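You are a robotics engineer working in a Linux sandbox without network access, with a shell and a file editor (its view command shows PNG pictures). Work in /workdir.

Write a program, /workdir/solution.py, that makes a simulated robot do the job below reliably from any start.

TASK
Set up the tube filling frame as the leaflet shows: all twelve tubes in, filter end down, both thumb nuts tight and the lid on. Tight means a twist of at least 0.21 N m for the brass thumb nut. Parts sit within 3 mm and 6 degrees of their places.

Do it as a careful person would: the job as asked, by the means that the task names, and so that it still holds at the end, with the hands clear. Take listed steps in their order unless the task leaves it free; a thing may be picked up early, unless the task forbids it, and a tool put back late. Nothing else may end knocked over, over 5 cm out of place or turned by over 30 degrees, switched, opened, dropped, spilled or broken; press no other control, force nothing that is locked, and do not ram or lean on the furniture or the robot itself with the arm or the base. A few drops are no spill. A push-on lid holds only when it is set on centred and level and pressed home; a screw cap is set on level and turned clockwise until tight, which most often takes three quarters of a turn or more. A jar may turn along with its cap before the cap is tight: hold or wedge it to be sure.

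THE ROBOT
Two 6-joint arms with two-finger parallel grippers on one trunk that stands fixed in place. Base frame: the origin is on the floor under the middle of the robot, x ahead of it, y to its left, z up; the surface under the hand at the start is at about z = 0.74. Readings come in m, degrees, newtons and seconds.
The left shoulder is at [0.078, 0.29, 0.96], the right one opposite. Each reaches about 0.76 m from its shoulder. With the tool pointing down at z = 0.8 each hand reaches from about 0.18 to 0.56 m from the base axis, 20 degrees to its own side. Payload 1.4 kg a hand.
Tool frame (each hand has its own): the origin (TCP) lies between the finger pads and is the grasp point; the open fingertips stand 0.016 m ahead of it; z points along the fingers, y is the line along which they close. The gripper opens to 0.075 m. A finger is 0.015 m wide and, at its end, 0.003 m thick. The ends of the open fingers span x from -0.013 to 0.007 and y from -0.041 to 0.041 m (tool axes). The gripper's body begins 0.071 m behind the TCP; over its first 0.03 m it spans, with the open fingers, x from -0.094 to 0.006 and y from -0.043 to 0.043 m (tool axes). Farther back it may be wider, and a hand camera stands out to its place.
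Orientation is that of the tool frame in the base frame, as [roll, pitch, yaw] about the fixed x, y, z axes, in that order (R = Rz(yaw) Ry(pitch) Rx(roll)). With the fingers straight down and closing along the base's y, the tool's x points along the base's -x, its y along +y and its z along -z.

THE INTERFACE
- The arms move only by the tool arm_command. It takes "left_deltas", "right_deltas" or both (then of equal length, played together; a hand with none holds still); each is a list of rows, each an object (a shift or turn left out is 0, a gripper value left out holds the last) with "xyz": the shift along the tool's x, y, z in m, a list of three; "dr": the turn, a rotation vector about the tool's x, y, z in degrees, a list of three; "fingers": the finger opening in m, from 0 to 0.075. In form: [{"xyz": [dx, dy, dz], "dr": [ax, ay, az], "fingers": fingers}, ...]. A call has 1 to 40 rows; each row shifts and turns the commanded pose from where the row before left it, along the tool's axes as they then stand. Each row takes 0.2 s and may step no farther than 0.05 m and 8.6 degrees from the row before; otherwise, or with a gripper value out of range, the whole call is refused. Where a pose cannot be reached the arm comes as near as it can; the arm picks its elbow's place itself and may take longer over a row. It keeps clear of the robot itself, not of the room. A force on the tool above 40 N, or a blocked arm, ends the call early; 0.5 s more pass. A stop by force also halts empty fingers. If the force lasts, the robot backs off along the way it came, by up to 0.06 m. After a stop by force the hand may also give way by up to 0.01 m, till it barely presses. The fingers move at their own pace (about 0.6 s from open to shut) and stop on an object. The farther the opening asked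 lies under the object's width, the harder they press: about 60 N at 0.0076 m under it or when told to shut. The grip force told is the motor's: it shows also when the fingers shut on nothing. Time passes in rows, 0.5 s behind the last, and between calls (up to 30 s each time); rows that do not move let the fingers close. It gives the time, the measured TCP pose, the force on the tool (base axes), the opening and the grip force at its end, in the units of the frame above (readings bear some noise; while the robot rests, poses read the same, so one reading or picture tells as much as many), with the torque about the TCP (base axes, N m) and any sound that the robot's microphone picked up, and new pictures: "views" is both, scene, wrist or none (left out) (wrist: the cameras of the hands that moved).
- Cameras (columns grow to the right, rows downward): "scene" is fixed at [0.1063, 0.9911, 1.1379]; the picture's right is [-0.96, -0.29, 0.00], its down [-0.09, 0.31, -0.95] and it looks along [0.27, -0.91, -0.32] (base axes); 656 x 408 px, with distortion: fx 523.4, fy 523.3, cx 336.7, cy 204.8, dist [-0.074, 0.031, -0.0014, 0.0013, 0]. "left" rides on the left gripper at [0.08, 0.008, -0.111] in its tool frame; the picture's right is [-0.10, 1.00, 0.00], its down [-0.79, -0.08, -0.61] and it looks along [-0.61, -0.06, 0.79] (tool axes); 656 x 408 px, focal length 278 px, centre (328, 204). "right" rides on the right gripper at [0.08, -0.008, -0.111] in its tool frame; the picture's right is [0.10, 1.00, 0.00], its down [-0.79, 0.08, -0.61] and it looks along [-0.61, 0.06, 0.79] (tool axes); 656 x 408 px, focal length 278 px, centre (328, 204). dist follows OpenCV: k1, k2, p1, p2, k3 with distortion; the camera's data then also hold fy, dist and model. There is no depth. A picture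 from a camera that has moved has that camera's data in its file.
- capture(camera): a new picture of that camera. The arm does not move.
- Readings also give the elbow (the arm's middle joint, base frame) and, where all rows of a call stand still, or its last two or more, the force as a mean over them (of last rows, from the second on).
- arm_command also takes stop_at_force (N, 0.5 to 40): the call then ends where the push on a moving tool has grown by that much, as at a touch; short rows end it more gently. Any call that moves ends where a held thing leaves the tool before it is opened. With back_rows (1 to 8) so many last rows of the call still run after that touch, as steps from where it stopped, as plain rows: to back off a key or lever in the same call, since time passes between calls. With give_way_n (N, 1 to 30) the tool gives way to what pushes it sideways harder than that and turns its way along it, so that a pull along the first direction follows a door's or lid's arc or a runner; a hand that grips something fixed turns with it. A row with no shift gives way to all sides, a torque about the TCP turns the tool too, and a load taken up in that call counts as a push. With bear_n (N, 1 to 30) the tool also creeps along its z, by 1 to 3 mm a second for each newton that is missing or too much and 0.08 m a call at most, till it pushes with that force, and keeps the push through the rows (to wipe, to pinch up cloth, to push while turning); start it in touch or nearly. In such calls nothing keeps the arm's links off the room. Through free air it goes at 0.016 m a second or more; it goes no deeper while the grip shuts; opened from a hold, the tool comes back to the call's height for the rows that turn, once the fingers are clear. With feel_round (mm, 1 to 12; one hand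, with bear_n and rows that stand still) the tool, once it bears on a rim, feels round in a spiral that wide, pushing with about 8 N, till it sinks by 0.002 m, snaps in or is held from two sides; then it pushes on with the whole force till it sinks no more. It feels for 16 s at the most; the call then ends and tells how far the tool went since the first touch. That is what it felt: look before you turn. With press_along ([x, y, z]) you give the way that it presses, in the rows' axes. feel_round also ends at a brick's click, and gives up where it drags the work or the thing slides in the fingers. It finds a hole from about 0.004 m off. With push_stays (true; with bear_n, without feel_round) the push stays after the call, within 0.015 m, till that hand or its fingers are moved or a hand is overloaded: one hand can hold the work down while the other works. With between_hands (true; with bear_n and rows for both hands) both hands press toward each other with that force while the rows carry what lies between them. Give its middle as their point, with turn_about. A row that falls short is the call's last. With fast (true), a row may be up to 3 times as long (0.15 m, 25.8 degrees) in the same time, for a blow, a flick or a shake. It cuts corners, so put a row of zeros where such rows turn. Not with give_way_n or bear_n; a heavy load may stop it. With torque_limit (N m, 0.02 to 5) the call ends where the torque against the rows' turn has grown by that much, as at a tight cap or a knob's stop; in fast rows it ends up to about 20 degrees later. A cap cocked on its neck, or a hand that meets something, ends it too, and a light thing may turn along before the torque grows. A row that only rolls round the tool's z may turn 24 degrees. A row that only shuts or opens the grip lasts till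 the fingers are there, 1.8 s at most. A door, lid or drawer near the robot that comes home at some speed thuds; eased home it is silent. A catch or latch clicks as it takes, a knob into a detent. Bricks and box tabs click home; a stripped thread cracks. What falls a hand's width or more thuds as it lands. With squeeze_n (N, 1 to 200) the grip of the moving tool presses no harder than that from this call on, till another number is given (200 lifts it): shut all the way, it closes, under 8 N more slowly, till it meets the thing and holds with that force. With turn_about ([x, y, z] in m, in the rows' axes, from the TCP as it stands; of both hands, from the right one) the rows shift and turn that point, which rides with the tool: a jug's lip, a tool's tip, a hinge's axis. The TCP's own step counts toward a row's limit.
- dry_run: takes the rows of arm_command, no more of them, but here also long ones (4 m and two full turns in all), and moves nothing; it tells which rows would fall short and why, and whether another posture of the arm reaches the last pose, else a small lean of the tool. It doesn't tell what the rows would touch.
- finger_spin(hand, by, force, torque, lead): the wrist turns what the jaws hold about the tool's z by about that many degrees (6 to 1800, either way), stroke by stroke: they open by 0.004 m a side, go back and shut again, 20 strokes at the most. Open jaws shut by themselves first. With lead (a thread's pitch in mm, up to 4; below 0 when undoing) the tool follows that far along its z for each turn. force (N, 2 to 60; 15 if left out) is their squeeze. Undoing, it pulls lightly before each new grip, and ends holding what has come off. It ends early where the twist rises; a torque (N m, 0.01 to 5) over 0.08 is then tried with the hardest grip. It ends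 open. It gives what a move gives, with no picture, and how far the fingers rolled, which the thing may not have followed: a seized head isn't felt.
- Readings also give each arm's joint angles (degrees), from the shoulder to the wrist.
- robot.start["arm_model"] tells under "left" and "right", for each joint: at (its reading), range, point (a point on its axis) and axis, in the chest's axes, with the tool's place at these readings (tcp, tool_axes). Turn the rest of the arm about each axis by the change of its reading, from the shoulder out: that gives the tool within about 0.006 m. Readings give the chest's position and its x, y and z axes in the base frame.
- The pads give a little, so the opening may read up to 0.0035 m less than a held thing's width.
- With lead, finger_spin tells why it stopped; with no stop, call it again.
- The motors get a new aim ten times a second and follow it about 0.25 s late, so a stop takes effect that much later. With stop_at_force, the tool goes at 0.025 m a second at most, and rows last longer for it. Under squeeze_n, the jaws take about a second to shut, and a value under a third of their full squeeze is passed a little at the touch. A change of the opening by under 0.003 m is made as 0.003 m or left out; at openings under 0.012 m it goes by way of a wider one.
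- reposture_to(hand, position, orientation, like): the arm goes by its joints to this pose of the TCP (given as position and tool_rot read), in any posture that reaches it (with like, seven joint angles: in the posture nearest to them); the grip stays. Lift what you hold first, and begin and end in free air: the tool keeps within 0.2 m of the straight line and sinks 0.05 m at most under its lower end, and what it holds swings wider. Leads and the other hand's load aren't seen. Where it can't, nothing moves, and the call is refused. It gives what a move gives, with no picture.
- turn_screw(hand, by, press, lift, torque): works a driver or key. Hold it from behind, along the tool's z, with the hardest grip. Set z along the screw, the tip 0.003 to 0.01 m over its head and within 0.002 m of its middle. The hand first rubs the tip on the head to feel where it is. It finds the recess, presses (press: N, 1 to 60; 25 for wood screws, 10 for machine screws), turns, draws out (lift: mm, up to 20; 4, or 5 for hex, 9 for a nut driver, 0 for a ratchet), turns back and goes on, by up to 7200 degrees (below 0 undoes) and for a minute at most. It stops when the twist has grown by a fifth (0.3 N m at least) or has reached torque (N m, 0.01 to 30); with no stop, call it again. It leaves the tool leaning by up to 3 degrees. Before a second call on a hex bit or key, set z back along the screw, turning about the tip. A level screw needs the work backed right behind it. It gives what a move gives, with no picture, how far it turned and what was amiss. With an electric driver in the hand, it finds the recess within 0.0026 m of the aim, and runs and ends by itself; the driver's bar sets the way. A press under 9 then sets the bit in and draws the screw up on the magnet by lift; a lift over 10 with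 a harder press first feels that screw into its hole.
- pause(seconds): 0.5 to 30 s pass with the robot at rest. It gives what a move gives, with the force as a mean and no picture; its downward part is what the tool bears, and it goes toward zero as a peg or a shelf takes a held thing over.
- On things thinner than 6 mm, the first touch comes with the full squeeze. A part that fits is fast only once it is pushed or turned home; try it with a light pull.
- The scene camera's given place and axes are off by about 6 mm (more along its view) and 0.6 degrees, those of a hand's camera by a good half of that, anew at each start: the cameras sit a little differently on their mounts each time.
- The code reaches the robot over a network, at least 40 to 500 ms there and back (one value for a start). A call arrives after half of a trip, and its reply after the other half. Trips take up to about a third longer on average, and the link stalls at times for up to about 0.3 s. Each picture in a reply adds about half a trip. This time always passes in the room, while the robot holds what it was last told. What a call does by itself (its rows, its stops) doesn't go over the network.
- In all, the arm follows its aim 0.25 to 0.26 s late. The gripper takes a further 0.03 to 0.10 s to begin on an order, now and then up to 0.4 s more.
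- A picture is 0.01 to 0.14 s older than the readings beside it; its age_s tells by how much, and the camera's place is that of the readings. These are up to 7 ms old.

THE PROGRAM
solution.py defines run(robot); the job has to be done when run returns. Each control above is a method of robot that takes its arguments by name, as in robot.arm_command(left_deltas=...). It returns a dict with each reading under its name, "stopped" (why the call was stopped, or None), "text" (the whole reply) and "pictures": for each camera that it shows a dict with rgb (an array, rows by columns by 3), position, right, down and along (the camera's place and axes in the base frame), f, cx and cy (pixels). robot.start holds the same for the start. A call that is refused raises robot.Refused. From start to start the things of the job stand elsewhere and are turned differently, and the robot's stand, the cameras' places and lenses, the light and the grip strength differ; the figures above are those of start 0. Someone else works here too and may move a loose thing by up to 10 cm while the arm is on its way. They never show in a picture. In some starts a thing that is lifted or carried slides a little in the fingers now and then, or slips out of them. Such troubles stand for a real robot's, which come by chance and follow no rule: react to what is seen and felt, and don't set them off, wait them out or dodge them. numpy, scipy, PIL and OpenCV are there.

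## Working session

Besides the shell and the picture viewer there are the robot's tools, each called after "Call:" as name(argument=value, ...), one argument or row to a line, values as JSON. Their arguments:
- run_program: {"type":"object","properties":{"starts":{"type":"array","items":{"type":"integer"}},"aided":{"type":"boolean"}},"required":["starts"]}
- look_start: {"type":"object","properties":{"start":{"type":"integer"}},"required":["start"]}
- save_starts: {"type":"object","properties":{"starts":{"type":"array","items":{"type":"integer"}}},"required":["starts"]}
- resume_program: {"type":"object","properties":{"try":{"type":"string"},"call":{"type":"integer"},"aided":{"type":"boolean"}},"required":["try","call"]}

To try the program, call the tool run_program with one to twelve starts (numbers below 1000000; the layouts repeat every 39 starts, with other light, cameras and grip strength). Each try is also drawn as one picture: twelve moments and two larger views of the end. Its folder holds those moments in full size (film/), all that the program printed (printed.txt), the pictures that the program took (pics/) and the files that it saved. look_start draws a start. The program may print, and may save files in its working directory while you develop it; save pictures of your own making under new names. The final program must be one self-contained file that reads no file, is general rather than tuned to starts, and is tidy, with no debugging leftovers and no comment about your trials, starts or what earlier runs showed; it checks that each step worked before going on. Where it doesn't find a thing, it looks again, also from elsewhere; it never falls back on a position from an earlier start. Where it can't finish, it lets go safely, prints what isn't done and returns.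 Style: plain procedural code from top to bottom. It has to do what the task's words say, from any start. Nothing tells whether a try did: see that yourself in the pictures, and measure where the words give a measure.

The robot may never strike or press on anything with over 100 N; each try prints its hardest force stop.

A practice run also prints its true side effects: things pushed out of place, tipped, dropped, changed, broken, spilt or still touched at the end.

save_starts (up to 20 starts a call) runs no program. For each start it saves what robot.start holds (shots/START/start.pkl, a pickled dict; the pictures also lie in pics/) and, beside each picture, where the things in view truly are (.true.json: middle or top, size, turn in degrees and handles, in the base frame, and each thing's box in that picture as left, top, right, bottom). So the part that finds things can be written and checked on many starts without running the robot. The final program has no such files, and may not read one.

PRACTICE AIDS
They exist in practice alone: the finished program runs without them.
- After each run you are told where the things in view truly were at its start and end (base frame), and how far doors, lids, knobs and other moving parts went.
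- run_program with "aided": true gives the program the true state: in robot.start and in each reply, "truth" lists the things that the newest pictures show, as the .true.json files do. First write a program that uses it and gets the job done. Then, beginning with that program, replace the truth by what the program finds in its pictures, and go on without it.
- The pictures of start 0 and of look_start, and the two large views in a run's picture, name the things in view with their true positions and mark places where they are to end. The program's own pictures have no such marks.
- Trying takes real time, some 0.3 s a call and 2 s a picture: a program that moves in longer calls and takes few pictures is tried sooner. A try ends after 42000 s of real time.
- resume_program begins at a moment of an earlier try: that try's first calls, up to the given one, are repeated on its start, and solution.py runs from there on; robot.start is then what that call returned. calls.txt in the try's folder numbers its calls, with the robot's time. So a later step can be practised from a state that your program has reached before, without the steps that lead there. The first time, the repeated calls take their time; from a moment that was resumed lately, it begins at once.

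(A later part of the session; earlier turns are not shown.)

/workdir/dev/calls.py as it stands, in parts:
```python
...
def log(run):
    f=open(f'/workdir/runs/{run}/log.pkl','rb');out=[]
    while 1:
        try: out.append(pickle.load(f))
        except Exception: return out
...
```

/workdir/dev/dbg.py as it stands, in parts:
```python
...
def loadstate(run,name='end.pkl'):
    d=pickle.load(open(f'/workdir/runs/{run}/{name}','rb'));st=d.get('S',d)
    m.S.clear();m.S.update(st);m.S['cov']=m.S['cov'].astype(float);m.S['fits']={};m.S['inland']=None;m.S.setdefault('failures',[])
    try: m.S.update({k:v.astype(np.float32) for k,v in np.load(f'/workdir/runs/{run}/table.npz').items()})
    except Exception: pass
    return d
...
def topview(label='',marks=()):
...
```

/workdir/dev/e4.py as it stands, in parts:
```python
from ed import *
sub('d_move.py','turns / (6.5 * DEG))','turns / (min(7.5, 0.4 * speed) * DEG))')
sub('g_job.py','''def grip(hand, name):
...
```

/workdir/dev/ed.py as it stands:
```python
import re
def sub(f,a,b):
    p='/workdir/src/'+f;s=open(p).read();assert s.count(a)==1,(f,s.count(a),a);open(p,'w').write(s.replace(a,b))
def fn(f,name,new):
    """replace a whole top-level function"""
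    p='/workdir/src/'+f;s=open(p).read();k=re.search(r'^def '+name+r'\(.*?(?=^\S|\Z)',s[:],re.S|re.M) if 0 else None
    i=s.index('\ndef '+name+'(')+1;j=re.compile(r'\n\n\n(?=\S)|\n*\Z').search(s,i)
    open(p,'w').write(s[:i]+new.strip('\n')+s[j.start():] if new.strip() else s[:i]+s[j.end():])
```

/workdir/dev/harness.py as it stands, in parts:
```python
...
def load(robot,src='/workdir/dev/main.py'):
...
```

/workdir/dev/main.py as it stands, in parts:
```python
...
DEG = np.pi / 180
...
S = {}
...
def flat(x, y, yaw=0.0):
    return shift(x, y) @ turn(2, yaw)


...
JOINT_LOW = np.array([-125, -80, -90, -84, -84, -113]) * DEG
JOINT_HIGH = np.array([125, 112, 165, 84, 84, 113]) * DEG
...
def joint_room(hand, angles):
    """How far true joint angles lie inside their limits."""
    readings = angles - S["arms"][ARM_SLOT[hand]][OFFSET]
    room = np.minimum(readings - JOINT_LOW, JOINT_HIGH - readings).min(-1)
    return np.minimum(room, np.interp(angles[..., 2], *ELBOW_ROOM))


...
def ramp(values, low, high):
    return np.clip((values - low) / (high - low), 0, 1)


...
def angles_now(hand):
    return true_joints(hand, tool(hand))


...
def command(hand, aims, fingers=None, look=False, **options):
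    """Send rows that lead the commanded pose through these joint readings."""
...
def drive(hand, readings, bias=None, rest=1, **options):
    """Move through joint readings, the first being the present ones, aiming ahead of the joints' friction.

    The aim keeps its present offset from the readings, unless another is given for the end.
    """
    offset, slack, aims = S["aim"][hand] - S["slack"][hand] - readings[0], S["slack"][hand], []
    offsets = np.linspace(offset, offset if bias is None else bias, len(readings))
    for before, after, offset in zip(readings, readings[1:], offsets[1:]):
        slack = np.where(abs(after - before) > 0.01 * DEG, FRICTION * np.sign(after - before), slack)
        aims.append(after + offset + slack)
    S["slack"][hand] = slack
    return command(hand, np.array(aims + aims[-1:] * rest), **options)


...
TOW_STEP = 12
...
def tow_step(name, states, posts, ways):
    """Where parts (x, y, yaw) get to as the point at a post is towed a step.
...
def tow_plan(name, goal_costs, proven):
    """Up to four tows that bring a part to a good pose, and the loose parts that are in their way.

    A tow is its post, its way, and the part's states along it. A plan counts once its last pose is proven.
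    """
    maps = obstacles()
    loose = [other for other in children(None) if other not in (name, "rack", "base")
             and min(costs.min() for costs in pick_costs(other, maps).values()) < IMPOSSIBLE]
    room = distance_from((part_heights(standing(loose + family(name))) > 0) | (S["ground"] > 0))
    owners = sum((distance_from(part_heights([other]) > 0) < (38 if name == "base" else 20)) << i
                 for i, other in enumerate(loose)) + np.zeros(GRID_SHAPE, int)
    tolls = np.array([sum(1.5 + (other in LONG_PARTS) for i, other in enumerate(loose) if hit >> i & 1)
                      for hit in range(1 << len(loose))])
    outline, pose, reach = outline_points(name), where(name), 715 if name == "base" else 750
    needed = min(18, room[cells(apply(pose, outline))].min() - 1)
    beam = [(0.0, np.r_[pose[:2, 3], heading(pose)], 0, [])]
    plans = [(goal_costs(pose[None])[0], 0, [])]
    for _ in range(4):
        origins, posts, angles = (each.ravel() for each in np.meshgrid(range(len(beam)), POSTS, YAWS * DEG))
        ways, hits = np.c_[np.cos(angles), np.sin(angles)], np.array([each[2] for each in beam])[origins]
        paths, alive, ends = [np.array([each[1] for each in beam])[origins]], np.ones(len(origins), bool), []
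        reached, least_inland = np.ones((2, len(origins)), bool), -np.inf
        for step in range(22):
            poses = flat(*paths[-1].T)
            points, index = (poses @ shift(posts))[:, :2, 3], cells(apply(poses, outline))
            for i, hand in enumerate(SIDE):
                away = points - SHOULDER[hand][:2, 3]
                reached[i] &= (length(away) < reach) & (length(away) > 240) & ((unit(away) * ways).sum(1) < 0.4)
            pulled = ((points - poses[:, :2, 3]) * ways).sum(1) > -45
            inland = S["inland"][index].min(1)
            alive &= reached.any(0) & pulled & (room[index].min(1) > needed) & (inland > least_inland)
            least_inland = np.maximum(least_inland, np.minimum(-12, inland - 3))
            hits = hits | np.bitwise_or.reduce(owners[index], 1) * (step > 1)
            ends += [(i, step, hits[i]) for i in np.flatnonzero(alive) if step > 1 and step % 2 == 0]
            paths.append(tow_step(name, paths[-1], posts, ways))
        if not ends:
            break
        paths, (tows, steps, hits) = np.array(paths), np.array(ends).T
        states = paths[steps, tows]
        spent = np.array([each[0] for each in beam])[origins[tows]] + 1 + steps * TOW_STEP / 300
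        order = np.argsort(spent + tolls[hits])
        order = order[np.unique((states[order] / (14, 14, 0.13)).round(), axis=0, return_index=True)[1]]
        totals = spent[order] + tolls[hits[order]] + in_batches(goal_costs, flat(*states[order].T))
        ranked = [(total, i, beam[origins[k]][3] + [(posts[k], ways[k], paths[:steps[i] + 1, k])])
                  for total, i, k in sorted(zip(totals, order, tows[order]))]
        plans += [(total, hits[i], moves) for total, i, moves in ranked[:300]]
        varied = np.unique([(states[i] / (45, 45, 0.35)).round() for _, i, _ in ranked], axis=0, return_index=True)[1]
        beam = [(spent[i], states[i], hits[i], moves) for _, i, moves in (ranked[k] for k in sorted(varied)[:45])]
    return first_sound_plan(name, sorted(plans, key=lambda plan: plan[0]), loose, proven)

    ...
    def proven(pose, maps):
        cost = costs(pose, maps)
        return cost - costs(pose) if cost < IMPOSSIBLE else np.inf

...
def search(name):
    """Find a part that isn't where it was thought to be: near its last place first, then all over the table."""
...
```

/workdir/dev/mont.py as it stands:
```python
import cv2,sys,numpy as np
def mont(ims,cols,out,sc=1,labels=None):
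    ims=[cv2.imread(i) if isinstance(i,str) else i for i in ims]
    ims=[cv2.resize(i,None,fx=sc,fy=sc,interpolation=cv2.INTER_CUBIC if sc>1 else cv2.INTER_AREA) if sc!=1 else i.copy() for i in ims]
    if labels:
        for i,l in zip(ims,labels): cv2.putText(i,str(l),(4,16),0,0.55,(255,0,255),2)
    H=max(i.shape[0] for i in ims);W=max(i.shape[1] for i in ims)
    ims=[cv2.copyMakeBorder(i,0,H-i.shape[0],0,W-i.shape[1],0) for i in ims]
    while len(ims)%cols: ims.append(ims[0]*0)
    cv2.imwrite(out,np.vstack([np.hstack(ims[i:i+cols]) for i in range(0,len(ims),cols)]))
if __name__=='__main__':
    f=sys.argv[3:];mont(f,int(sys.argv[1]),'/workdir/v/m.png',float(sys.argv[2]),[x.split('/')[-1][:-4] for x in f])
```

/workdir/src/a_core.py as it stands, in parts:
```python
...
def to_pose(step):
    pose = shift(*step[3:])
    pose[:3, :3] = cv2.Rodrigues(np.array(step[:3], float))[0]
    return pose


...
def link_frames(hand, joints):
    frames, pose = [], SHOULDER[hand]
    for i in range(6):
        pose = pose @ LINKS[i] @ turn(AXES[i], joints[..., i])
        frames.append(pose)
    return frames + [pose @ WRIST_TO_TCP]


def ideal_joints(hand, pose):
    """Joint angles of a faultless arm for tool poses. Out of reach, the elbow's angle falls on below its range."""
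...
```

```bash
cd /workdir/dev; export PYTHONPATH=.:$PYTHONPATH; cat calls.py; python3 calls.py 055_start1091 564 580 | cut -c1-260; python3 - <<'E'
from dbg import *
for n in (203,204,205,206):
    loadstate('055_start1091',f'snap/{n}.pkl');S=m.S
    print(n,np.degrees(S['joints']['left']),np.degrees(S['aim']['left']),np.degrees(m.angles_now('left')),np.degrees(S['arms'][:6]),np.degrees(m.joint_room('left',m.angles_now('left'))))
import pickle
d=pickle.load(open('/workdir/shots/0/start.pkl','rb'));print([j['range'] for j in d['arm_model']['left']['joints']] if 'joints' in d['arm_model']['left'] else d['arm_model']['left'])
E
grep -c "out of reach" ../runs/04[7-9]*/trace.txt ../runs/05[05]*/trace.txt | grep -v ":0"
```

```text
"""python3 calls.py RUN FROM TO: per call true tool pose estimate is not stored; prints readings"""
import sys,pickle,numpy as np
np.set_printoptions(precision=1,suppress=True,linewidth=200)
def log(run):
    f=open(f'/workdir/runs/{run}/log.pkl','rb');out=[]
    while 1:
        try: out.append(pickle.load(f))
        except Exception: return out
if __name__=='__main__':
  for e in log(sys.argv[1]):
    if int(sys.argv[2])<=e['n']<=int(sys.argv[3]):
        a,r=e['args'],e['reply'];hs=[h for h in('left','right') if h+'_deltas' in a] or [a.get('camera') or a.get('hand')];h=hs[0];rows=a.get(h+'_deltas',[])
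        if h+'_position' not in r: continue
        print(e['n'],h[0],len(rows),{k:v for k,v in a.items() if 'deltas' not in k and v!='none'} or '',np.array(r[h+'_position'])*1000-(0,0,740),np.array(r[h+'_tool_rot']).round(),'F',r[h+'_contact_force'],'T',r[h+'_torque'],'o%.1f'%(r[h+'_opening']*1000),r[h+'_finger_force'],(r['stopped'] or '')[:40])
564 l 7 {'views': 'wrist'} [ 518.2 -163.4  129.7] [178.  46. 122.] F [-0.1, -0.4, -6.4] T [0.1, -0.04, 0.0] o55.8 54.0 
565 l 35 {'views': 'wrist'} [399.8 369.7 204. ] [174.  46. -82.] F [3.1, -0.8, -1.8] T [-0.23, -0.03, 0.0] o55.8 53.8 
566 l 0 {'hand': 'left', 'position': [0.3998, 0.3697, 0.944], 'orientation': [174.5, 46.1, -82.1], 'like': [2.5, 27.3, 0.0, 84.1, 86.6, 133.5, 110.0]} [399.9 367.  201.4] [174.  45. -82.] F [-5.2, 1.5, -5.0] T [-0.07, 0.01, -0.01] o55.8 54.6 
567 l 4  [393.9 367.2 212.1] [176.  45. -81.] F [4.9, -1.2, -3.3] T [-0.12, -0.08, 0.01] o55.8 54.2 
568 r 2  [ 226.1 -429.7  271.1] [179.  -2. 147.] F [1.1, -1.3, -0.2] T [-0.07, -0.01, -0.01] o0.0 23.1 
569 l 6 {'views': 'wrist'} [393.8 367.2 212.2] [176.  45. -81.] F [4.0, -1.5, -3.9] T [-0.18, -0.08, 0.01] o55.8 54.3 
570 l 0 {'hand': 'left', 'position': [0.3938, 0.3672, 0.9522], 'orientation': [176.0, 44.7, -80.7], 'like': [2.4, 24.6, 0.0, 85.6, 86.4, 132.3, 109.8]} [394.8 364.7 210.3] [176.  44. -80.] F [0.5, -0.7, -3.1] T [-0.07, 0.02, -0.06] o55.8 53.7 
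571 l 2  [395.  364.2 209.8] [176.  44. -80.] F [0.3, 0.3, -2.1] T [-0.09, -0.02, -0.07] o55.8 53.6 
572 r 2  [ 226.1 -429.6  271.1] [179.  -2. 147.] F [0.1, 0.5, 0.7] T [-0.01, 0.02, -0.03] o0.0 22.6 
573 l 9 {'views': 'wrist'} [398.7 376.2 198.6] [176.  46. -79.] F [-1.7, 0.0, -2.7] T [-0.21, 0.01, 0.04] o55.8 53.6 
574 r 21 {'views': 'wrist'} [288.1 110.9 275.2] [-180.   32. -143.] F [-2.9, -5.9, -3.0] T [-0.04, 0.09, 0.07] o0.0 22.6 
575 l 9  [394.6 376.3 200.6] [175.  47. -79.] F [6.0, -1.9, -3.0] T [-0.2, 0.01, -0.01] o55.8 54.1 
576 l 0 {'hand': 'left', 'position': [0.3946, 0.3763, 0.9406], 'orientation': [175.3, 46.6, -78.9], 'like': [1.5, 27.1, 0.0, 85.4, 86.6, 133.6, 112.3]} [395.7 373.5 198.6] [176.  46. -78.] F [0.6, 0.2, -3.0] T [-0.07, 0.0, -0.03] o55.8 53.5 
577 l 4  [389.4 373.5 209.8] [177.  45. -77.] F [6.0, -1.2, -3.5] T [-0.16, -0.06, -0.02] o55.8 54.0 
578 r 2  [288.3 111.2 275.4] [-180.   32. -143.] F [-1.5, -3.5, -0.8] T [-0.02, 0.03, 0.1] o0.0 23.1 
579 l 4 {'views': 'wrist'} [387.2 373.  202.5] [176.  46. -78.] F [-0.8, 0.3, -2.6] T [-0.26, 0.0, 0.01] o55.8 53.9 
580 r 7 {'views': 'wrist'} [342.6  72.4 265.8] [-179.   44. -149.] F [2.7, 4.8, 1.5] T [-0.02, 0.08, 0.01] o0.0 23.0 
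203 [-44.11  63.71  42.25  27.93   7.21   9.25] [-44.37  63.21  40.85  25.73   7.26   9.62] [-43.82  64.68  42.37  26.14   8.55   7.8 ] [ 0.29  0.52 -0.09 -2.21  1.44 -1.45] 8.486075229838935
204 [  -1.47   28.03   84.5    86.48  -43.46 -112.34] [  -1.46   28.17   84.39   87.17  -46.42 -112.37] [  -1.15   28.84   84.56   84.08  -41.33 -113.76] [ 0.32  0.53 -0.11 -2.19  1.39 -1.43] -2.274302348718012
205 [  -1.49   28.03   84.53   86.42  -43.58 -112.27] [  -1.46   28.17   84.39   87.17  -46.42 -112.37] [  -1.16   28.84   84.6    84.02  -41.45 -113.69] [ 0.32  0.53 -0.11 -2.19  1.39 -1.42] -2.217095824031494
206 [  -1.97   25.51   87.33   86.74  -43.12 -113.42] [  -2.05   25.69   87.18   87.86  -46.04 -113.85] [  -1.67   26.25   87.31   84.31  -41.4  -114.9 ] [ 0.3   0.49 -0.2  -2.2   1.27 -1.46] -2.511317257977882
{'at': [28.62, 11.6, 0.0, 88.04, 80.01, 89.57, 27.98], 'range': [[-148.0, 173.0], [-88.0, 118.0], [0.0, 0.0], [2.0, 175.0], [-88.0, 88.0], [2.0, 178.0], [-118.0, 118.0]], 'point': [[0.06, 0.3, -0.0409], [0.0775, 0.2904, 0.0], [0.0775, 0.2904, 0.0], [0.1241, 0.265, 0.2586], [0.345, 0.1445, 0.2768], [0.3801, 0.1253, 0.203], [0.3455, 0.1439, 0.1675]], 'axis': [[0.0, 0.0, -1.0], [0.479, 0.8778, 0.0], [0.0, 0.0, 0.0], [0.479, 0.8778, 0.0], [0.479, 0.8778, 0.0], [0.8778, -0.479, 0.0062], [-0.0018, 0.0095, 1.0]], 'slides': [False, False, False, False, False, False, False], 'tcp': [0.3017, 0.1432, 0.0364], 'tool_axes': [[-0.9999, 0.0111, -0.0019], [0.0112, 0.9999, -0.0095], [0.0018, -0.0095, -1.0]]}
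../runs/047_start314/trace.txt:18
../runs/048_start331/trace.txt:1
../runs/049_start337/trace.txt:7
../runs/050_start1034/trace.txt:1
../runs/055_start1091/trace.txt:9
```

```bash
cd /workdir/dev; export PYTHONPATH=.:$PYTHONPATH; sed -n 305,345p ../src/a_core.py; grep -n "IMPOSSIBLE =" ../src/*.py; python3 - <<'E'
from dbg import *
from calls import log
L={e['n']:e for e in log('055_start1091')}
loadstate('055_start1091','snap/203.pkl');S=m.S
def go(aim,ns):
    P=m.link_frames('left',aim)[6]
    for n in ns:
        print('call',n)
        for r in L[n]['args']['left_deltas']:
            P=P@m.to_pose(np.r_[np.radians(r['dr']),np.array(r['xyz'])*1000]);print('  ',np.degrees(m.ideal_joints('left',P)))
        print(L[n]['reply']['left_joint angles'])
P=go(S['aim']['left'],[565])
j=L[565]['reply']['left_joint angles']
go(np.radians([-j[0]+1.0,j[1],j[3],j[4],90-j[5],-j[6]]),[567,569])
E
```

```text
    S["cov"][play, play] += (1 - keep ** 2) * (amount * PLAY_SPREAD) ** 2
    S["cov"][offset, offset] += (1 - keep ** 2) * (0.2 * PLAY_SPREAD) ** 2


def note_readings(reply):
    S["reply"] = reply
    for hand in SIDE:
        pose = shift(*(1000 * np.array(reply[hand + "_position"]) - (0, 0, TABLE_HEIGHT)))
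        pose[:3, :3] = Rotation.from_euler("xyz", reply[hand + "_tool_rot"], degrees=True).as_matrix()
        joints = ideal_joints(hand, pose)
        if hand in S["joints"]:
            travel = length(joints - S["joints"][hand])
            age_filter(hand, travel + min(10 * travel, 1.5 * DEG))
        S["joints"][hand], S["opening"][hand] = joints, 1000 * reply[hand + "_opening"]


def begin(robot):
    S.clear()
    S.update(robot=robot, arms=np.tile(ARM_MEAN, 2), parent={}, pose={}, joints={}, opening={}, mount={}, fits={},
             wood={}, cov=np.diag(np.r_[ARM_SPREAD, ARM_SPREAD, np.zeros(6 * len(PARTS))] ** 2))
    note_readings(robot.start)
    S.update(aim=dict(S["joints"]), slack={hand: np.zeros(6) for hand in SIDE}, inland=None, doubted=set(), last={},
             bias={hand: np.zeros(6) for hand in SIDE}, lead={}, hold={}, random=np.random.default_rng(0),
             posture=(None, np.zeros(6)), failures=[])
    for hand in SIDE:
        picture = robot.start["pictures"][hand]
        camera = shift(*(1000 * np.array(picture["position"]) - (0, 0, TABLE_HEIGHT)))
        camera[:3, :3] = Rotation.from_matrix(np.array([picture[k] for k in ("right", "down", "along")]).T).as_matrix()
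        S["mount"][hand] = inverse(link_frames(hand, S["joints"][hand])[6]) @ camera


../src/e_plan.py:3:IMPOSSIBLE = 20
call 565
   [-44.4  62.1  41.1  27.2   5.5   7.1]
   [-44.5  59.8  41.3  30.    3.6   3.9]
   [-44.5  56.3  41.5  34.1   0.7  -0.8]
   [-44.6  53.   41.8  38.1  -2.2  -5.5]
   [-44.6  49.6  42.   42.1  -5.  -10.1]
   [-44.7  46.3  42.2  46.1  -7.8 -14.7]
   [-44.7  43.   42.5  50.  -10.5 -19.2]
   [-44.7  39.8  42.7  54.  -13.3 -23.7]
   [-44.8  36.5  42.9  57.8 -16.  -28.2]
   [-44.8  33.3  43.1  61.7 -18.7 -32.6]
   [-44.9  30.1  43.4  65.5 -21.4 -37.1]
   [-44.9  27.   43.6  69.4 -24.1 -41.5]
   [-45.   24.9  43.7  71.9 -25.9 -44.4]
   [-45.   23.8  43.8  73.3 -26.8 -45.8]
   [-44.   24.3  44.7  73.7 -27.3 -47.3]
   [-42.1  24.5  46.4  74.4 -28.2 -50.2]
   [-39.4  24.7  49.   75.5 -29.5 -54.6]
   [-36.6  24.9  51.7  76.5 -30.7 -58.9]
   [-33.8  25.1  54.3  77.5 -32.  -63.3]
   [-31.   25.3  56.9  78.6 -33.3 -67.8]
   [-28.2  25.5  59.6  79.6 -34.6 -72.2]
   [-25.4  25.7  62.3  80.6 -35.9 -76.7]
   [-22.6  25.9  64.9  81.7 -37.2 -81.1]
   [-19.7  26.2  67.6  82.7 -38.5 -85.7]
   [-16.8  26.4  70.4  83.8 -39.8 -90.2]
   [-13.9  26.6  73.1  84.9 -41.1 -94.8]
   [-11.   26.8  75.9  85.9 -42.4 -99.4]
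   [  -8.    27.    78.7   87.   -43.8 -104.1]
   [  -5.    27.3   81.5   88.1  -45.1 -108.9]
   [  -3.    27.4   83.5   88.9  -46.  -112.1]
   [  -2.    27.5   84.4   89.4  -46.6 -113.7]
   [  -1.9   28.3   84.    88.1  -46.7 -112.7]
   [  -1.8   29.    83.9   87.6  -46.8 -112.5]
   [  -1.8   29.    83.9   87.6  -46.8 -112.5]
   [  -1.8   29.    83.9   87.6  -46.8 -112.5]
[2.5, 27.3, 0.0, 84.1, 86.6, 133.5, 110.0]
call 567
   [  -1.6   26.1   84.2   88.2  -43.8 -110.5]
   [  -1.8   25.1   84.1   89.3  -44.4 -110.6]
   [  -1.8   25.1   84.1   89.3  -44.4 -110.6]
   [  -1.8   25.1   84.1   89.3  -44.4 -110.6]
[2.4, 24.6, 0.0, 85.6, 86.4, 132.3, 109.8]
call 569
   [  -1.3   26.6   83.9   89.7  -45.8 -112.2]
   [  -0.9   27.8   83.9   90.2  -46.5 -113.8]
   [  -0.7   28.3   83.9   88.6  -46.5 -112.8]
   [  -0.6   28.9   83.8   87.9  -46.5 -112.6]
   [  -0.6   28.9   83.8   87.9  -46.5 -112.6]
   [  -0.6   28.9   83.8   87.9  -46.5 -112.6]
[2.4, 24.6, 0.0, 85.6, 86.4, 132.3, 109.8]
```

```bash
cd /workdir/dev; export PYTHONPATH=.:$PYTHONPATH; cp main.py /tmp/main_055.py; python3 - <<'E'
from ed import *
sub('d_move.py','''    return command(hand, np.array(aims + aims[-1:] * rest), **options)''','''    return command(hand, np.clip(aims + aims[-1:] * rest, JOINT_LOW - 4 * DEG, JOINT_HIGH + 4 * DEG), **options)''')
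sub('e_plan.py','''        reached, least_inland = np.ones((2, len(origins)), bool), -np.inf
''','''        reached, least_inland, narrows = np.ones((2, len(origins)), bool), -np.inf, []
''')
sub('e_plan.py','''            paths.append(tow_step(name, paths[-1], posts, ways))
''','''            narrows.append(ramp(room[index].min(1), 55, 10) ** 2 * (name == "base") * TOW_STEP / 50)
            paths.append(tow_step(name, paths[-1], posts, ways))
''')
sub('e_plan.py','''        order = np.argsort(spent + tolls[hits])
''','''        spent += np.cumsum(narrows, 0)[steps, tows]
        order = np.argsort(spent + tolls[hits])
''')
sub('e_plan.py','''    A tow is its post, its way, and the part's states along it. A plan counts once its last pose is proven.
''','''    A tow is its post, its way, and the part's states along it. A plan counts once its last pose is proven.
    The base's tail may trail to either side, so narrow ways cost more for it.
''')
E
python3 -c "import build"; cat > t107.py <<'E'
"""t107.py RUN:snap ...: base tow plans drawn"""
from dbg import *
import sys
ims=[]
for a in sys.argv[1:]:
    run,n=a.split(':');loadstate(run,f'snap/{int(n):03d}.pkl' if n.isdigit() else n);t=time.time()
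    moves,bl=m.tow_plan("base",m.station_costs,lambda p,mm:0)
    print(a,[(p,w.round(1).tolist(),len(pa)) for p,w,pa in moves],bl,round(time.time()-t,1))
    ims.append(topview(a,[('base',m.flat(*s),(0,0,255)) for _,_,pa in moves for s in pa[::3]]))
mont(ims,2,'/workdir/v/m.png')
E
python3 t107.py 055_start1091:ck/17.pkl 055_start1091:25 055_start1091:27 055_start1091:29 050_start1052:ck/17.pkl 049_start350:ck/17.pkl
```

```text
055_start1091:ck/17.pkl [(np.int64(112), [-0.9, 0.5], 9), (np.int64(112), [-0.7, -0.7], 15)] ['nut 1', 'nut 2'] 2.2
055_start1091:25 [(np.int64(-112), [-0.3, 1.0], 21), (np.int64(-112), [0.0, 1.0], 21), (np.int64(-112), [-1.0, 0.0], 19)] [] 2.3
055_start1091:27 [(np.int64(-112), [0.3, 1.0], 15), (np.int64(-112), [-0.5, 0.9], 11), (np.int64(-112), [-0.9, 0.5], 17)] [] 1.7
055_start1091:29 [(np.int64(-112), [-0.5, 0.9], 17)] [] 2.8
050_start1052:ck/17.pkl [(np.int64(-112), [-0.9, 0.5], 9), (np.int64(-112), [-0.7, -0.7], 15)] ['nut 1', 'nut 2'] 2.3
049_start350:ck/17.pkl [(np.int64(112), [-0.3, 1.0], 21), (np.int64(112), [0.0, 1.0], 21), (np.int64(112), [-1.0, 0.0], 19)] ['block', 'nut 2'] 2.4
```

View /workdir/v/m.png

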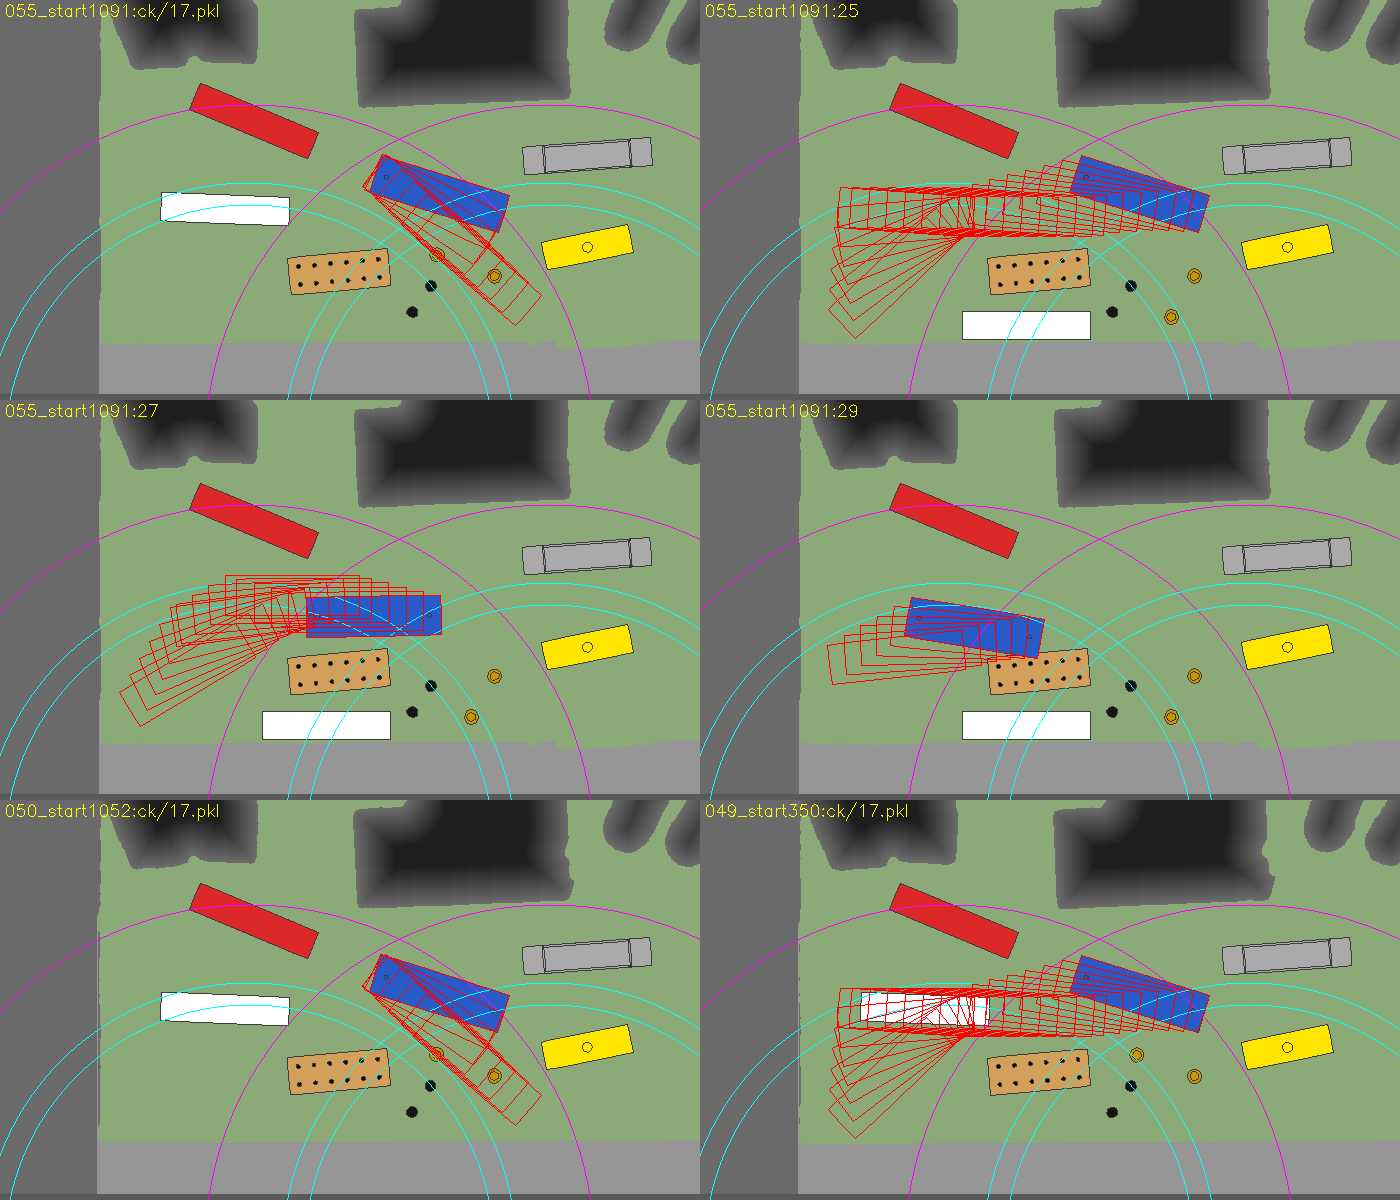

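```bash
cd /workdir/dev; export PYTHONPATH=.:$PYTHONPATH; cat stress.py | head -30; (OMP_NUM_THREADS=1 python3 stress.py 300-319 > st_d.txt 2>&1 & OMP_NUM_THREADS=1 python3 stress.py 320-339 > st_e.txt 2>&1; wait); cat st_d.txt st_e.txt | cut -c1-170
```

```text
"""dry runs on logged surveys (present table maps) with noise and a moved part: stress.py A-B [step] or stress.py SEED"""
import sys,glob,os,sim
from dbg import *
RUNS=sorted(os.path.basename(f)[:-4] for f in glob.glob('/workdir/dev/pool/*.pkl'))
BY={}
for r in RUNS: BY.setdefault(int(r.split('start')[1])%39,[]).append(r)
LAY=sorted(BY);RNG=[None];SP=m.set_pose
def set_pose(name,parent,pose,*a,**k):
    g=RNG[0];who=sys._getframe(1).f_code.co_name
    if who=='tow': pose=m.shift(*g.normal(0,3,2))@pose@m.turn(2,g.normal(0,2.5)*m.DEG)
    elif who in('let_go','draw_in') and parent is None: pose=m.shift(*g.normal(0,1.5,2))@pose@m.turn(2,g.normal(0,1)*m.DEG)
    elif who=='pick': pose=pose@m.shift(g.normal(0,1.),0,g.normal(0,.7))
    return SP(name,parent,pose,*a,**k)
m.set_pose=set_pose
def host(seed):
    L=BY[LAY[seed%len(LAY)]];return L[seed//len(LAY)%len(L)]
def mutate(seed):
    g=RNG[0]=np.random.default_rng(seed);run=host(seed);ck,gr,inl=pickle.load(open(f'/workdir/dev/pool/{run}.pkl','rb'));m.S['ground']=gr.astype(np.float32);m.S['inland']=inl.astype(np.float32)
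    for n in m.children(None): m.S['pose'][n]=m.shift(*g.normal(0,1.5,2))@m.S['pose'][n]
    moved=''
    if g.random()<MOVE:
        n=g.choice(['pad','block','tray','lid','base']+m.NUTS+m.SLEEVES);d=m.distance_from(m.part_heights([o for o in m.children(None) if o!=n])>0);old=m.where(n)
        for k in range(50):
            a=g.uniform(0,6.28);r=g.uniform(40,100);p=m.shift(r*np.cos(a),r*np.sin(a))@old@m.turn(2,g.normal(0,15)*m.DEG);c=m.cells(m.apply(p,m.PART_POINTS[m.kind(n)][0]))
            reach=lambda p:min(m.length((p-m.SHOULDER[h])[:2,3]) for h in m.SIDE)
            if d[c].min()>20 and m.S['inland'][c].min()>15 and reach(p)<max(reach(old)+20,650): m.S['pose'][n]=p;moved=f'+{n}{r:.0f}';break
    return f'{seed}:{run[-3:]}L{int(run.split("start")[1])%39}{moved}'
MOVE=.4
if __name__=='__main__':
    a=sys.argv[1:];seeds=range(*map(int,a[0].split('-')),int(a[1]) if len(a)>1 else 1) if '-' in a[0] else list(map(int,a));ims=[]
Still running in the background as job /tmp/bash_jobs.1000/55fca65c92a2 (pid 22995).
```

```bash
cd /workdir/dev; cat st_d.txt st_e.txt | cut -c1-170; cat ../solution.py; diff <(cat /tmp/main_055.py) main.py | head -30
```

```text
300:208L13 29s 262M 411c tow:base72 st4.2 tow:pad96 l:pad(drop29) l:block(drop11) l:sleeve 1 l:sleeve 2 tow:tray192 l:tray l:nut 1 l:nut 2 l40 l33 l:lid
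301:365L14 35s 268M 454c stage:rnut 1 tow:base168 tow:base72 st2.6 tow:pad168 tow:pad192 l:pad(drop17) l:block(drop5) r:sleeve 1 r:sleeve 2 tow:tray96 r:tray r:nut 1 r:nu
302:210L15 25s 272M 394c tow:base48 st2.3 tow:pad216 l:pad(drop17) l:block(drop5) r:sleeve 1 r:sleeve 2 r:tray r:nut 1 r:nut 2 l40 l35 l:lid
303:250L16 24s 286M 393c tow:base144 st4.7 l:pad(drop47) l:block(drop5) r:sleeve 1 l:sleeve 2 stage:rtray l:tray l:nut 1 l:nut 2 l40 l40 l:lid
304:212L17+pad80 29s 287M 404c tow:base168 st4.9 tow:pad216 l:pad(drop40) l:block(drop16) r:sleeve 1 r:sleeve 2 tow:tray96 r:tray r:nut 1 r:nut 2 r40 l40 r:lid
305:213L18+nut 169 31s 287M 419c stage:lnut 2 tow:base120 tow:base96 tow:base120 st2.7 l:pad(drop5) l:block(drop11) r:sleeve 1 l:sleeve 2 r:tray r:nut 1 l:nut 2 l40 l40 r
306:331L19+pad86 24s 287M 403c tow:base96 st3.6 tow:pad96 l:pad(drop41) l:block(drop5) r:sleeve 1 r:sleeve 2 r:tray r:nut 1 l:nut 2 r40 l27 r:lid
307:761L20 50s 287M 525c stage:lblock stage:rnut 1 stage:rsleeve 2 tow:base96 tow:base144 tow:base48 tow:base96 tow:base96 st4.0 tow:pad192 l:pad(drop23) l:block(drop17) 
308:333L21+base53 32s 287M 430c stage:rlid tow:base192 tow:base48 st2.9 tow:pad216 l:pad(drop4) l:block(drop4) l:sleeve 1 r:sleeve 2 r:tray r:nut 1 r:nut 2 r40 l40 r:lid
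309:256L22 50s 295M 499c stage:rnut 2 stage:rsleeve 2 tow:base216 stage:rlid tow:base72 tow:base48 tow:base96 st6.7 stage:lblock tow:pad240 l:pad(drop22) l:block(drop16) 
310:335L23 18s 295M 370c st4.6 l:pad(drop16) l:block(drop16) r:sleeve 1 r:sleeve 2 r:tray r:nut 1 r:nut 2 r40 r29 r:lid
311:336L24 34s 295M 431c stage:lsleeve 1 stage:lsleeve 2 tow:base144 tow:base144 st1.6 tow:pad120 l:pad(drop17) l:block r:sleeve 1 l:sleeve 2 r:tray r:nut 1 r:nut 2 l40 l
312:337L25 48s 295M 488c stage:rlid stage:rnut 1 stage:lsleeve 2 tow:base216 tow:base168 st3.0 tow:pad192 tow:pad168 l:pad(drop23) l:block(drop5) r:sleeve 1 l:sleeve 2 to
313:338L26 34s 296M 466c stage:lsleeve 2 tow:base48 tow:base240 tow:base144 st2.5 tow:pad216 l:pad(drop47) l:block(drop11) r:sleeve 1 l:sleeve 2 tow:tray192 r:tray r:nut 
314:339L27+nut 174 41s 296M 475c stage:rnut 2 tow:base72 tow:base144 tow:base72 st4.1 stage:lblock tow:pad96 l:pad(drop23) l:block l:sleeve 1 r:sleeve 2 tow:tray144 r:tra
315:340L28 31s 296M 423c tow:base24 tow:base192 st3.5 tow:pad120 l:pad(drop41) l:block(drop5) r:sleeve 1 r:sleeve 2 tow:tray240 r:tray r:nut 1 r:nut 2 r40 l40 r:lid
316:342L30 28s 296M 440c stage:rnut 1 stage:lsleeve 1 tow:base192 st3.3 tow:pad72 stage:lpad l:pad(drop17) l:block(drop17) l:sleeve 1 r:sleeve 2(drop5) r:tray r:nut 1 r:n
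317:343L31 33s 299M 457c stage:rlid tow:base192 tow:base72 tow:base96 tow:base96 st7.7 stage:lblock tow:pad216 l:pad(drop23) l:block(drop17) r:sleeve 1 r:sleeve 2 r:tray 
318:344L32 25s 299M 431c stage:rlid tow:base216 tow:base144 st4.5 tow:pad240 l:pad(drop28) l:block(drop34) r:sleeve 1 r:sleeve 2 r:tray r:nut 1 r:nut 2 r40 l40 r:lid
320:268L34 27s 255M 411c tow:base96 tow:base96 st2.6 tow:pad120 l:pad(drop17) l:block(drop5) l:sleeve 1 r:sleeve 2 r:tray l:nut 1 l:nut 2 l40 l40 r:lid
321:270L36+sleeve 287 56s 271M 477c stage:rnut 1 stage:rsleeve 2 tow:base144 tow:base72 st7.3 tow:pad48 tow:pad192 r:pad(drop47) l:block(drop59) r:sleeve 1 r:sleeve 2 sta
322:349L37 57s 285M 474c stage:rnut 1 tow:base120 tow:base72 tow:base120 st6.9 stage:lblock tow:pad72 tow:pad192 l:pad(drop28) l:block(drop16) r:sleeve 1 r:sleeve 2 stage
323:350L38+sleeve 146 43s 286M 479c stage:rnut 1 stage:rnut 2 tow:base144 tow:base96 st10.3 tow:pad240 r:pad(drop47) stage:lblock r:block(drop29) r:sleeve 1 r:sleeve 2 to
324:195L0+nut 146 24s 286M 388c tow:base96 st2.2 l:pad(drop5) l:block(drop11) l:sleeve 1 r:sleeve 2 tow:tray120 r:tray r:nut 1 l:nut 2 l40 l37 r:lid
325:196L1+block41 24s 286M 395c tow:base96 st2.1 tow:pad168 l:pad(drop17) l:block r:sleeve 1 r:sleeve 2 r:tray l:nut 1 r:nut 2 l40 l35 l:lid
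326:197L2 25s 286M 397c stage:lnut 2 tow:base72 st1.5 l:pad(drop47) l:block r:sleeve 1 r:sleeve 2 r:tray r:nut 1 l:nut 2 l40 l40 r:lid
327:315L3 33s 286M 425c stage:rlid stage:lsleeve 2 tow:base192 st2.5 tow:pad120 l:pad(drop17) l:block(drop5) r:sleeve 1 l:sleeve 2 r:tray r:nut 1 l:nut 2 r40 l37 r:lid
328:355L4 45s 286M 481c stage:rsleeve 1 tow:base120 tow:base144 tow:base144 st3.3 tow:pad216 tow:pad144 l:pad(drop16) l:block(drop4) r:sleeve 1 l:sleeve 2 tow:tray192 r:t
329:317L5 24s 286M 407c tow:base120 st3.5 tow:pad168 l:pad(drop29) l:block(drop4) l:sleeve 1 l:sleeve 2 r:tray r:nut 1 r:nut 2 l40 l25 l:lid
330:201L6 30s 286M 429c stage:rlid tow:base168 st5.3 tow:pad168 tow:pad48 l:pad(drop22) l:block(drop28) r:sleeve 1 r:sleeve 2 tow:tray240 r:tray r:nut 1 r:nut 2 r40 r40 r
331:241L7 33s 288M 451c tow:base120 tow:base24 st8.9 stage:lblock tow:pad192 l:pad(drop22) l:block(drop22) l:sleeve 1 r:sleeve 2 tow:tray192 r:tray r:nut 1 r:nut 2 r40 r2
332:320L8+pad80 20s 288M 384c tow:base120 st6.0 l:pad(drop16) l:block(drop16) r:sleeve 1 r:sleeve 2 r:tray r:nut 1 r:nut 2 l40 r27 r:lid
333:321L9 32s 288M 406c stage:rlid stage:lblock tow:base216 st2.2 l:pad(drop5) l:block(drop5) r:sleeve 1 l:sleeve 2 r:tray r:nut 1 r:nut 2 r40 l33 r:lid
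334:322L10 35s 288M 436c stage:rsleeve 2 tow:base192 tow:base48 st2.1 tow:pad144 l:pad(drop5) l:block(drop5) l:sleeve 1 r:sleeve 2 tow:tray192 r:tray r:nut 1 r:nut 2 r40 
335:323L11+pad49 33s 288M 440c tow:base96 tow:base96 tow:base24 st3.2 tow:pad96 l:pad(drop47) l:block(drop5) r:sleeve 1 l:sleeve 2 tow:tray144 r:tray r:nut 1 l:nut 2 l40 
336:325L13 26s 288M 413c tow:base72 st4.2 tow:pad96 l:pad(drop17) l:block(drop5) l:sleeve 1 l:sleeve 2 tow:tray192 l:tray l:nut 1 l:nut 2 l40 l35 l:lid
337:248L14+nut 142 32s 290M 449c stage:rnut 1 tow:base144 tow:base144 st1.9 stage:lblock tow:pad240 l:pad(drop17) l:block(drop4) r:sleeve 1 r:sleeve 2 tow:tray96 r:tray r
338:327L15 22s 290M 394c tow:base48 st2.4 tow:pad216 l:pad(drop17) l:block(drop10) r:sleeve 1 r:sleeve 2 r:tray r:nut 1 r:nut 2 l40 l33 r:lid
import sys;sys.path.insert(0,'/workdir/dev')
import harness
def run(robot): harness.job(robot)
1196c1196
<     return command(hand, np.array(aims + aims[-1:] * rest), **options)
---
>     return command(hand, np.clip(aims + aims[-1:] * rest, JOINT_LOW - 4 * DEG, JOINT_HIGH + 4 * DEG), **options)
1658a1659
>     The base's tail may trail to either side, so narrow ways cost more for it.
1676c1677
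<         reached, least_inland = np.ones((2, len(origins)), bool), -np.inf
---
>         reached, least_inland, narrows = np.ones((2, len(origins)), bool), -np.inf, []
1688a1690
>             narrows.append(ramp(room[index].min(1), 55, 10) ** 2 * (name == "base") * TOW_STEP / 50)
1694a1697
>         spent += np.cumsum(narrows, 0)[steps, tows]
```

```bash
cd /workdir/dev; export PYTHONPATH=.:$PYTHONPATH; grep -v "lid$" st_d.txt st_e.txt | cut -c1-400; python3 - <<'E'
import re,collections
def rd(fs):
    R=collections.defaultdict(list)
    for f in fs:
        for l in open(f):
            k=re.search(r'L(\d+)',l);s=re.search(r' st([\d.]+)',l)
            if k and s: R[int(k[1])].append(float(s[1]))
    return R
o=rd(['st_a.txt','st_b.txt','st_c.txt']);n=rd(['st_d.txt','st_e.txt'])
for k in sorted(n):
    if max(n[k])>4.5: print(k,o[k],n[k])
E
```

```text
6 [5.3, 5.3, 5.3] [5.3]
7 [8.1, 8.8, 9.2] [8.9]
8 [6.0, 4.1] [6.0]
16 [4.9, 5.0] [4.7]
17 [4.9, 4.8] [4.9]
22 [7.4, 5.2] [6.7]
23 [4.7, 4.6] [4.6]
31 [8.7, 7.3] [7.7]
36 [8.2, 7.9] [7.3]
37 [7.1, 6.6] [6.9]
38 [4.4, 4.1] [10.3]
```

```bash
cd /workdir/dev; export PYTHONPATH=.:$PYTHONPATH; python3 - <<'E'
from ed import *
sub('e_plan.py','''(name == "base") * TOW_STEP / 50)''','''(name == "base") * TOW_STEP / 100)''')
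E
python3 -c "import build"; python3 t107.py 055_start1091:ck/17.pkl 055_start1091:25 055_start1091:27 055_start1091:29 050_start1052:ck/17.pkl 049_start350:ck/17.pkl; python3 stress.py 323 287 | cut -c1-250
```

```text
055_start1091:ck/17.pkl [(np.int64(-112), [-0.5, 0.9], 15), (np.int64(-112), [0.0, 1.0], 21), (np.int64(-112), [-0.9, 0.5], 19)] ['block', 'nut 1'] 1.3
055_start1091:25 [(np.int64(-112), [-0.3, 1.0], 21), (np.int64(-112), [0.0, 1.0], 19), (np.int64(-112), [-1.0, 0.3], 19)] [] 1.3
055_start1091:27 [(np.int64(-112), [0.3, 1.0], 15), (np.int64(-112), [-0.5, 0.9], 11), (np.int64(-112), [-0.9, 0.5], 17)] [] 0.9
055_start1091:29 [(np.int64(-112), [-0.5, 0.9], 19)] [] 1.4
050_start1052:ck/17.pkl [(np.int64(112), [-0.3, 1.0], 21), (np.int64(112), [0.0, 1.0], 21), (np.int64(112), [-1.0, 0.0], 19)] ['block', 'nut 2'] 1.2
049_start350:ck/17.pkl [(np.int64(112), [-0.3, 1.0], 21), (np.int64(112), [0.0, 1.0], 21), (np.int64(112), [-1.0, 0.0], 19)] ['block', 'nut 2'] 1.2
323:350L38+sleeve 146 22s 266M 506c stage:lblock stage:rnut 2 tow:base168 tow:base192 tow:base240 st4.9 tow:pad168 l:pad(drop11) l:block(drop5) l:sleeve 1 l:sleeve 2 tow:tray216 l:tray l:nut 1 l:nut 2 l40 l40 stage:rlid l:lid
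287:350L38+sleeve 272 20s 283M 507c stage:lblock tow:base48 tow:base192 tow:base216 tow:base216 st4.1 tow:pad168 l:pad(drop17) l:block(drop5) l:sleeve 1 l:sleeve 2 tow:tray240 l:tray l:nut 1 l:nut 2 l40 l40 stage:rlid l:lid
```

View /workdir/v/m.png

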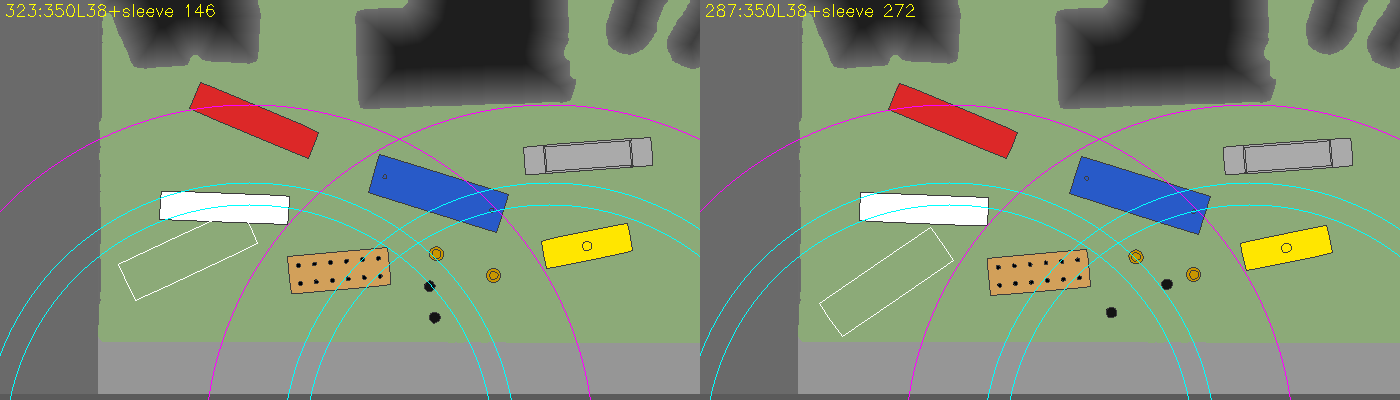

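```bash
cd /workdir; df -h /workdir | tail -1
```

```text
/dev/vda        252G   33G   49G  41% /
```

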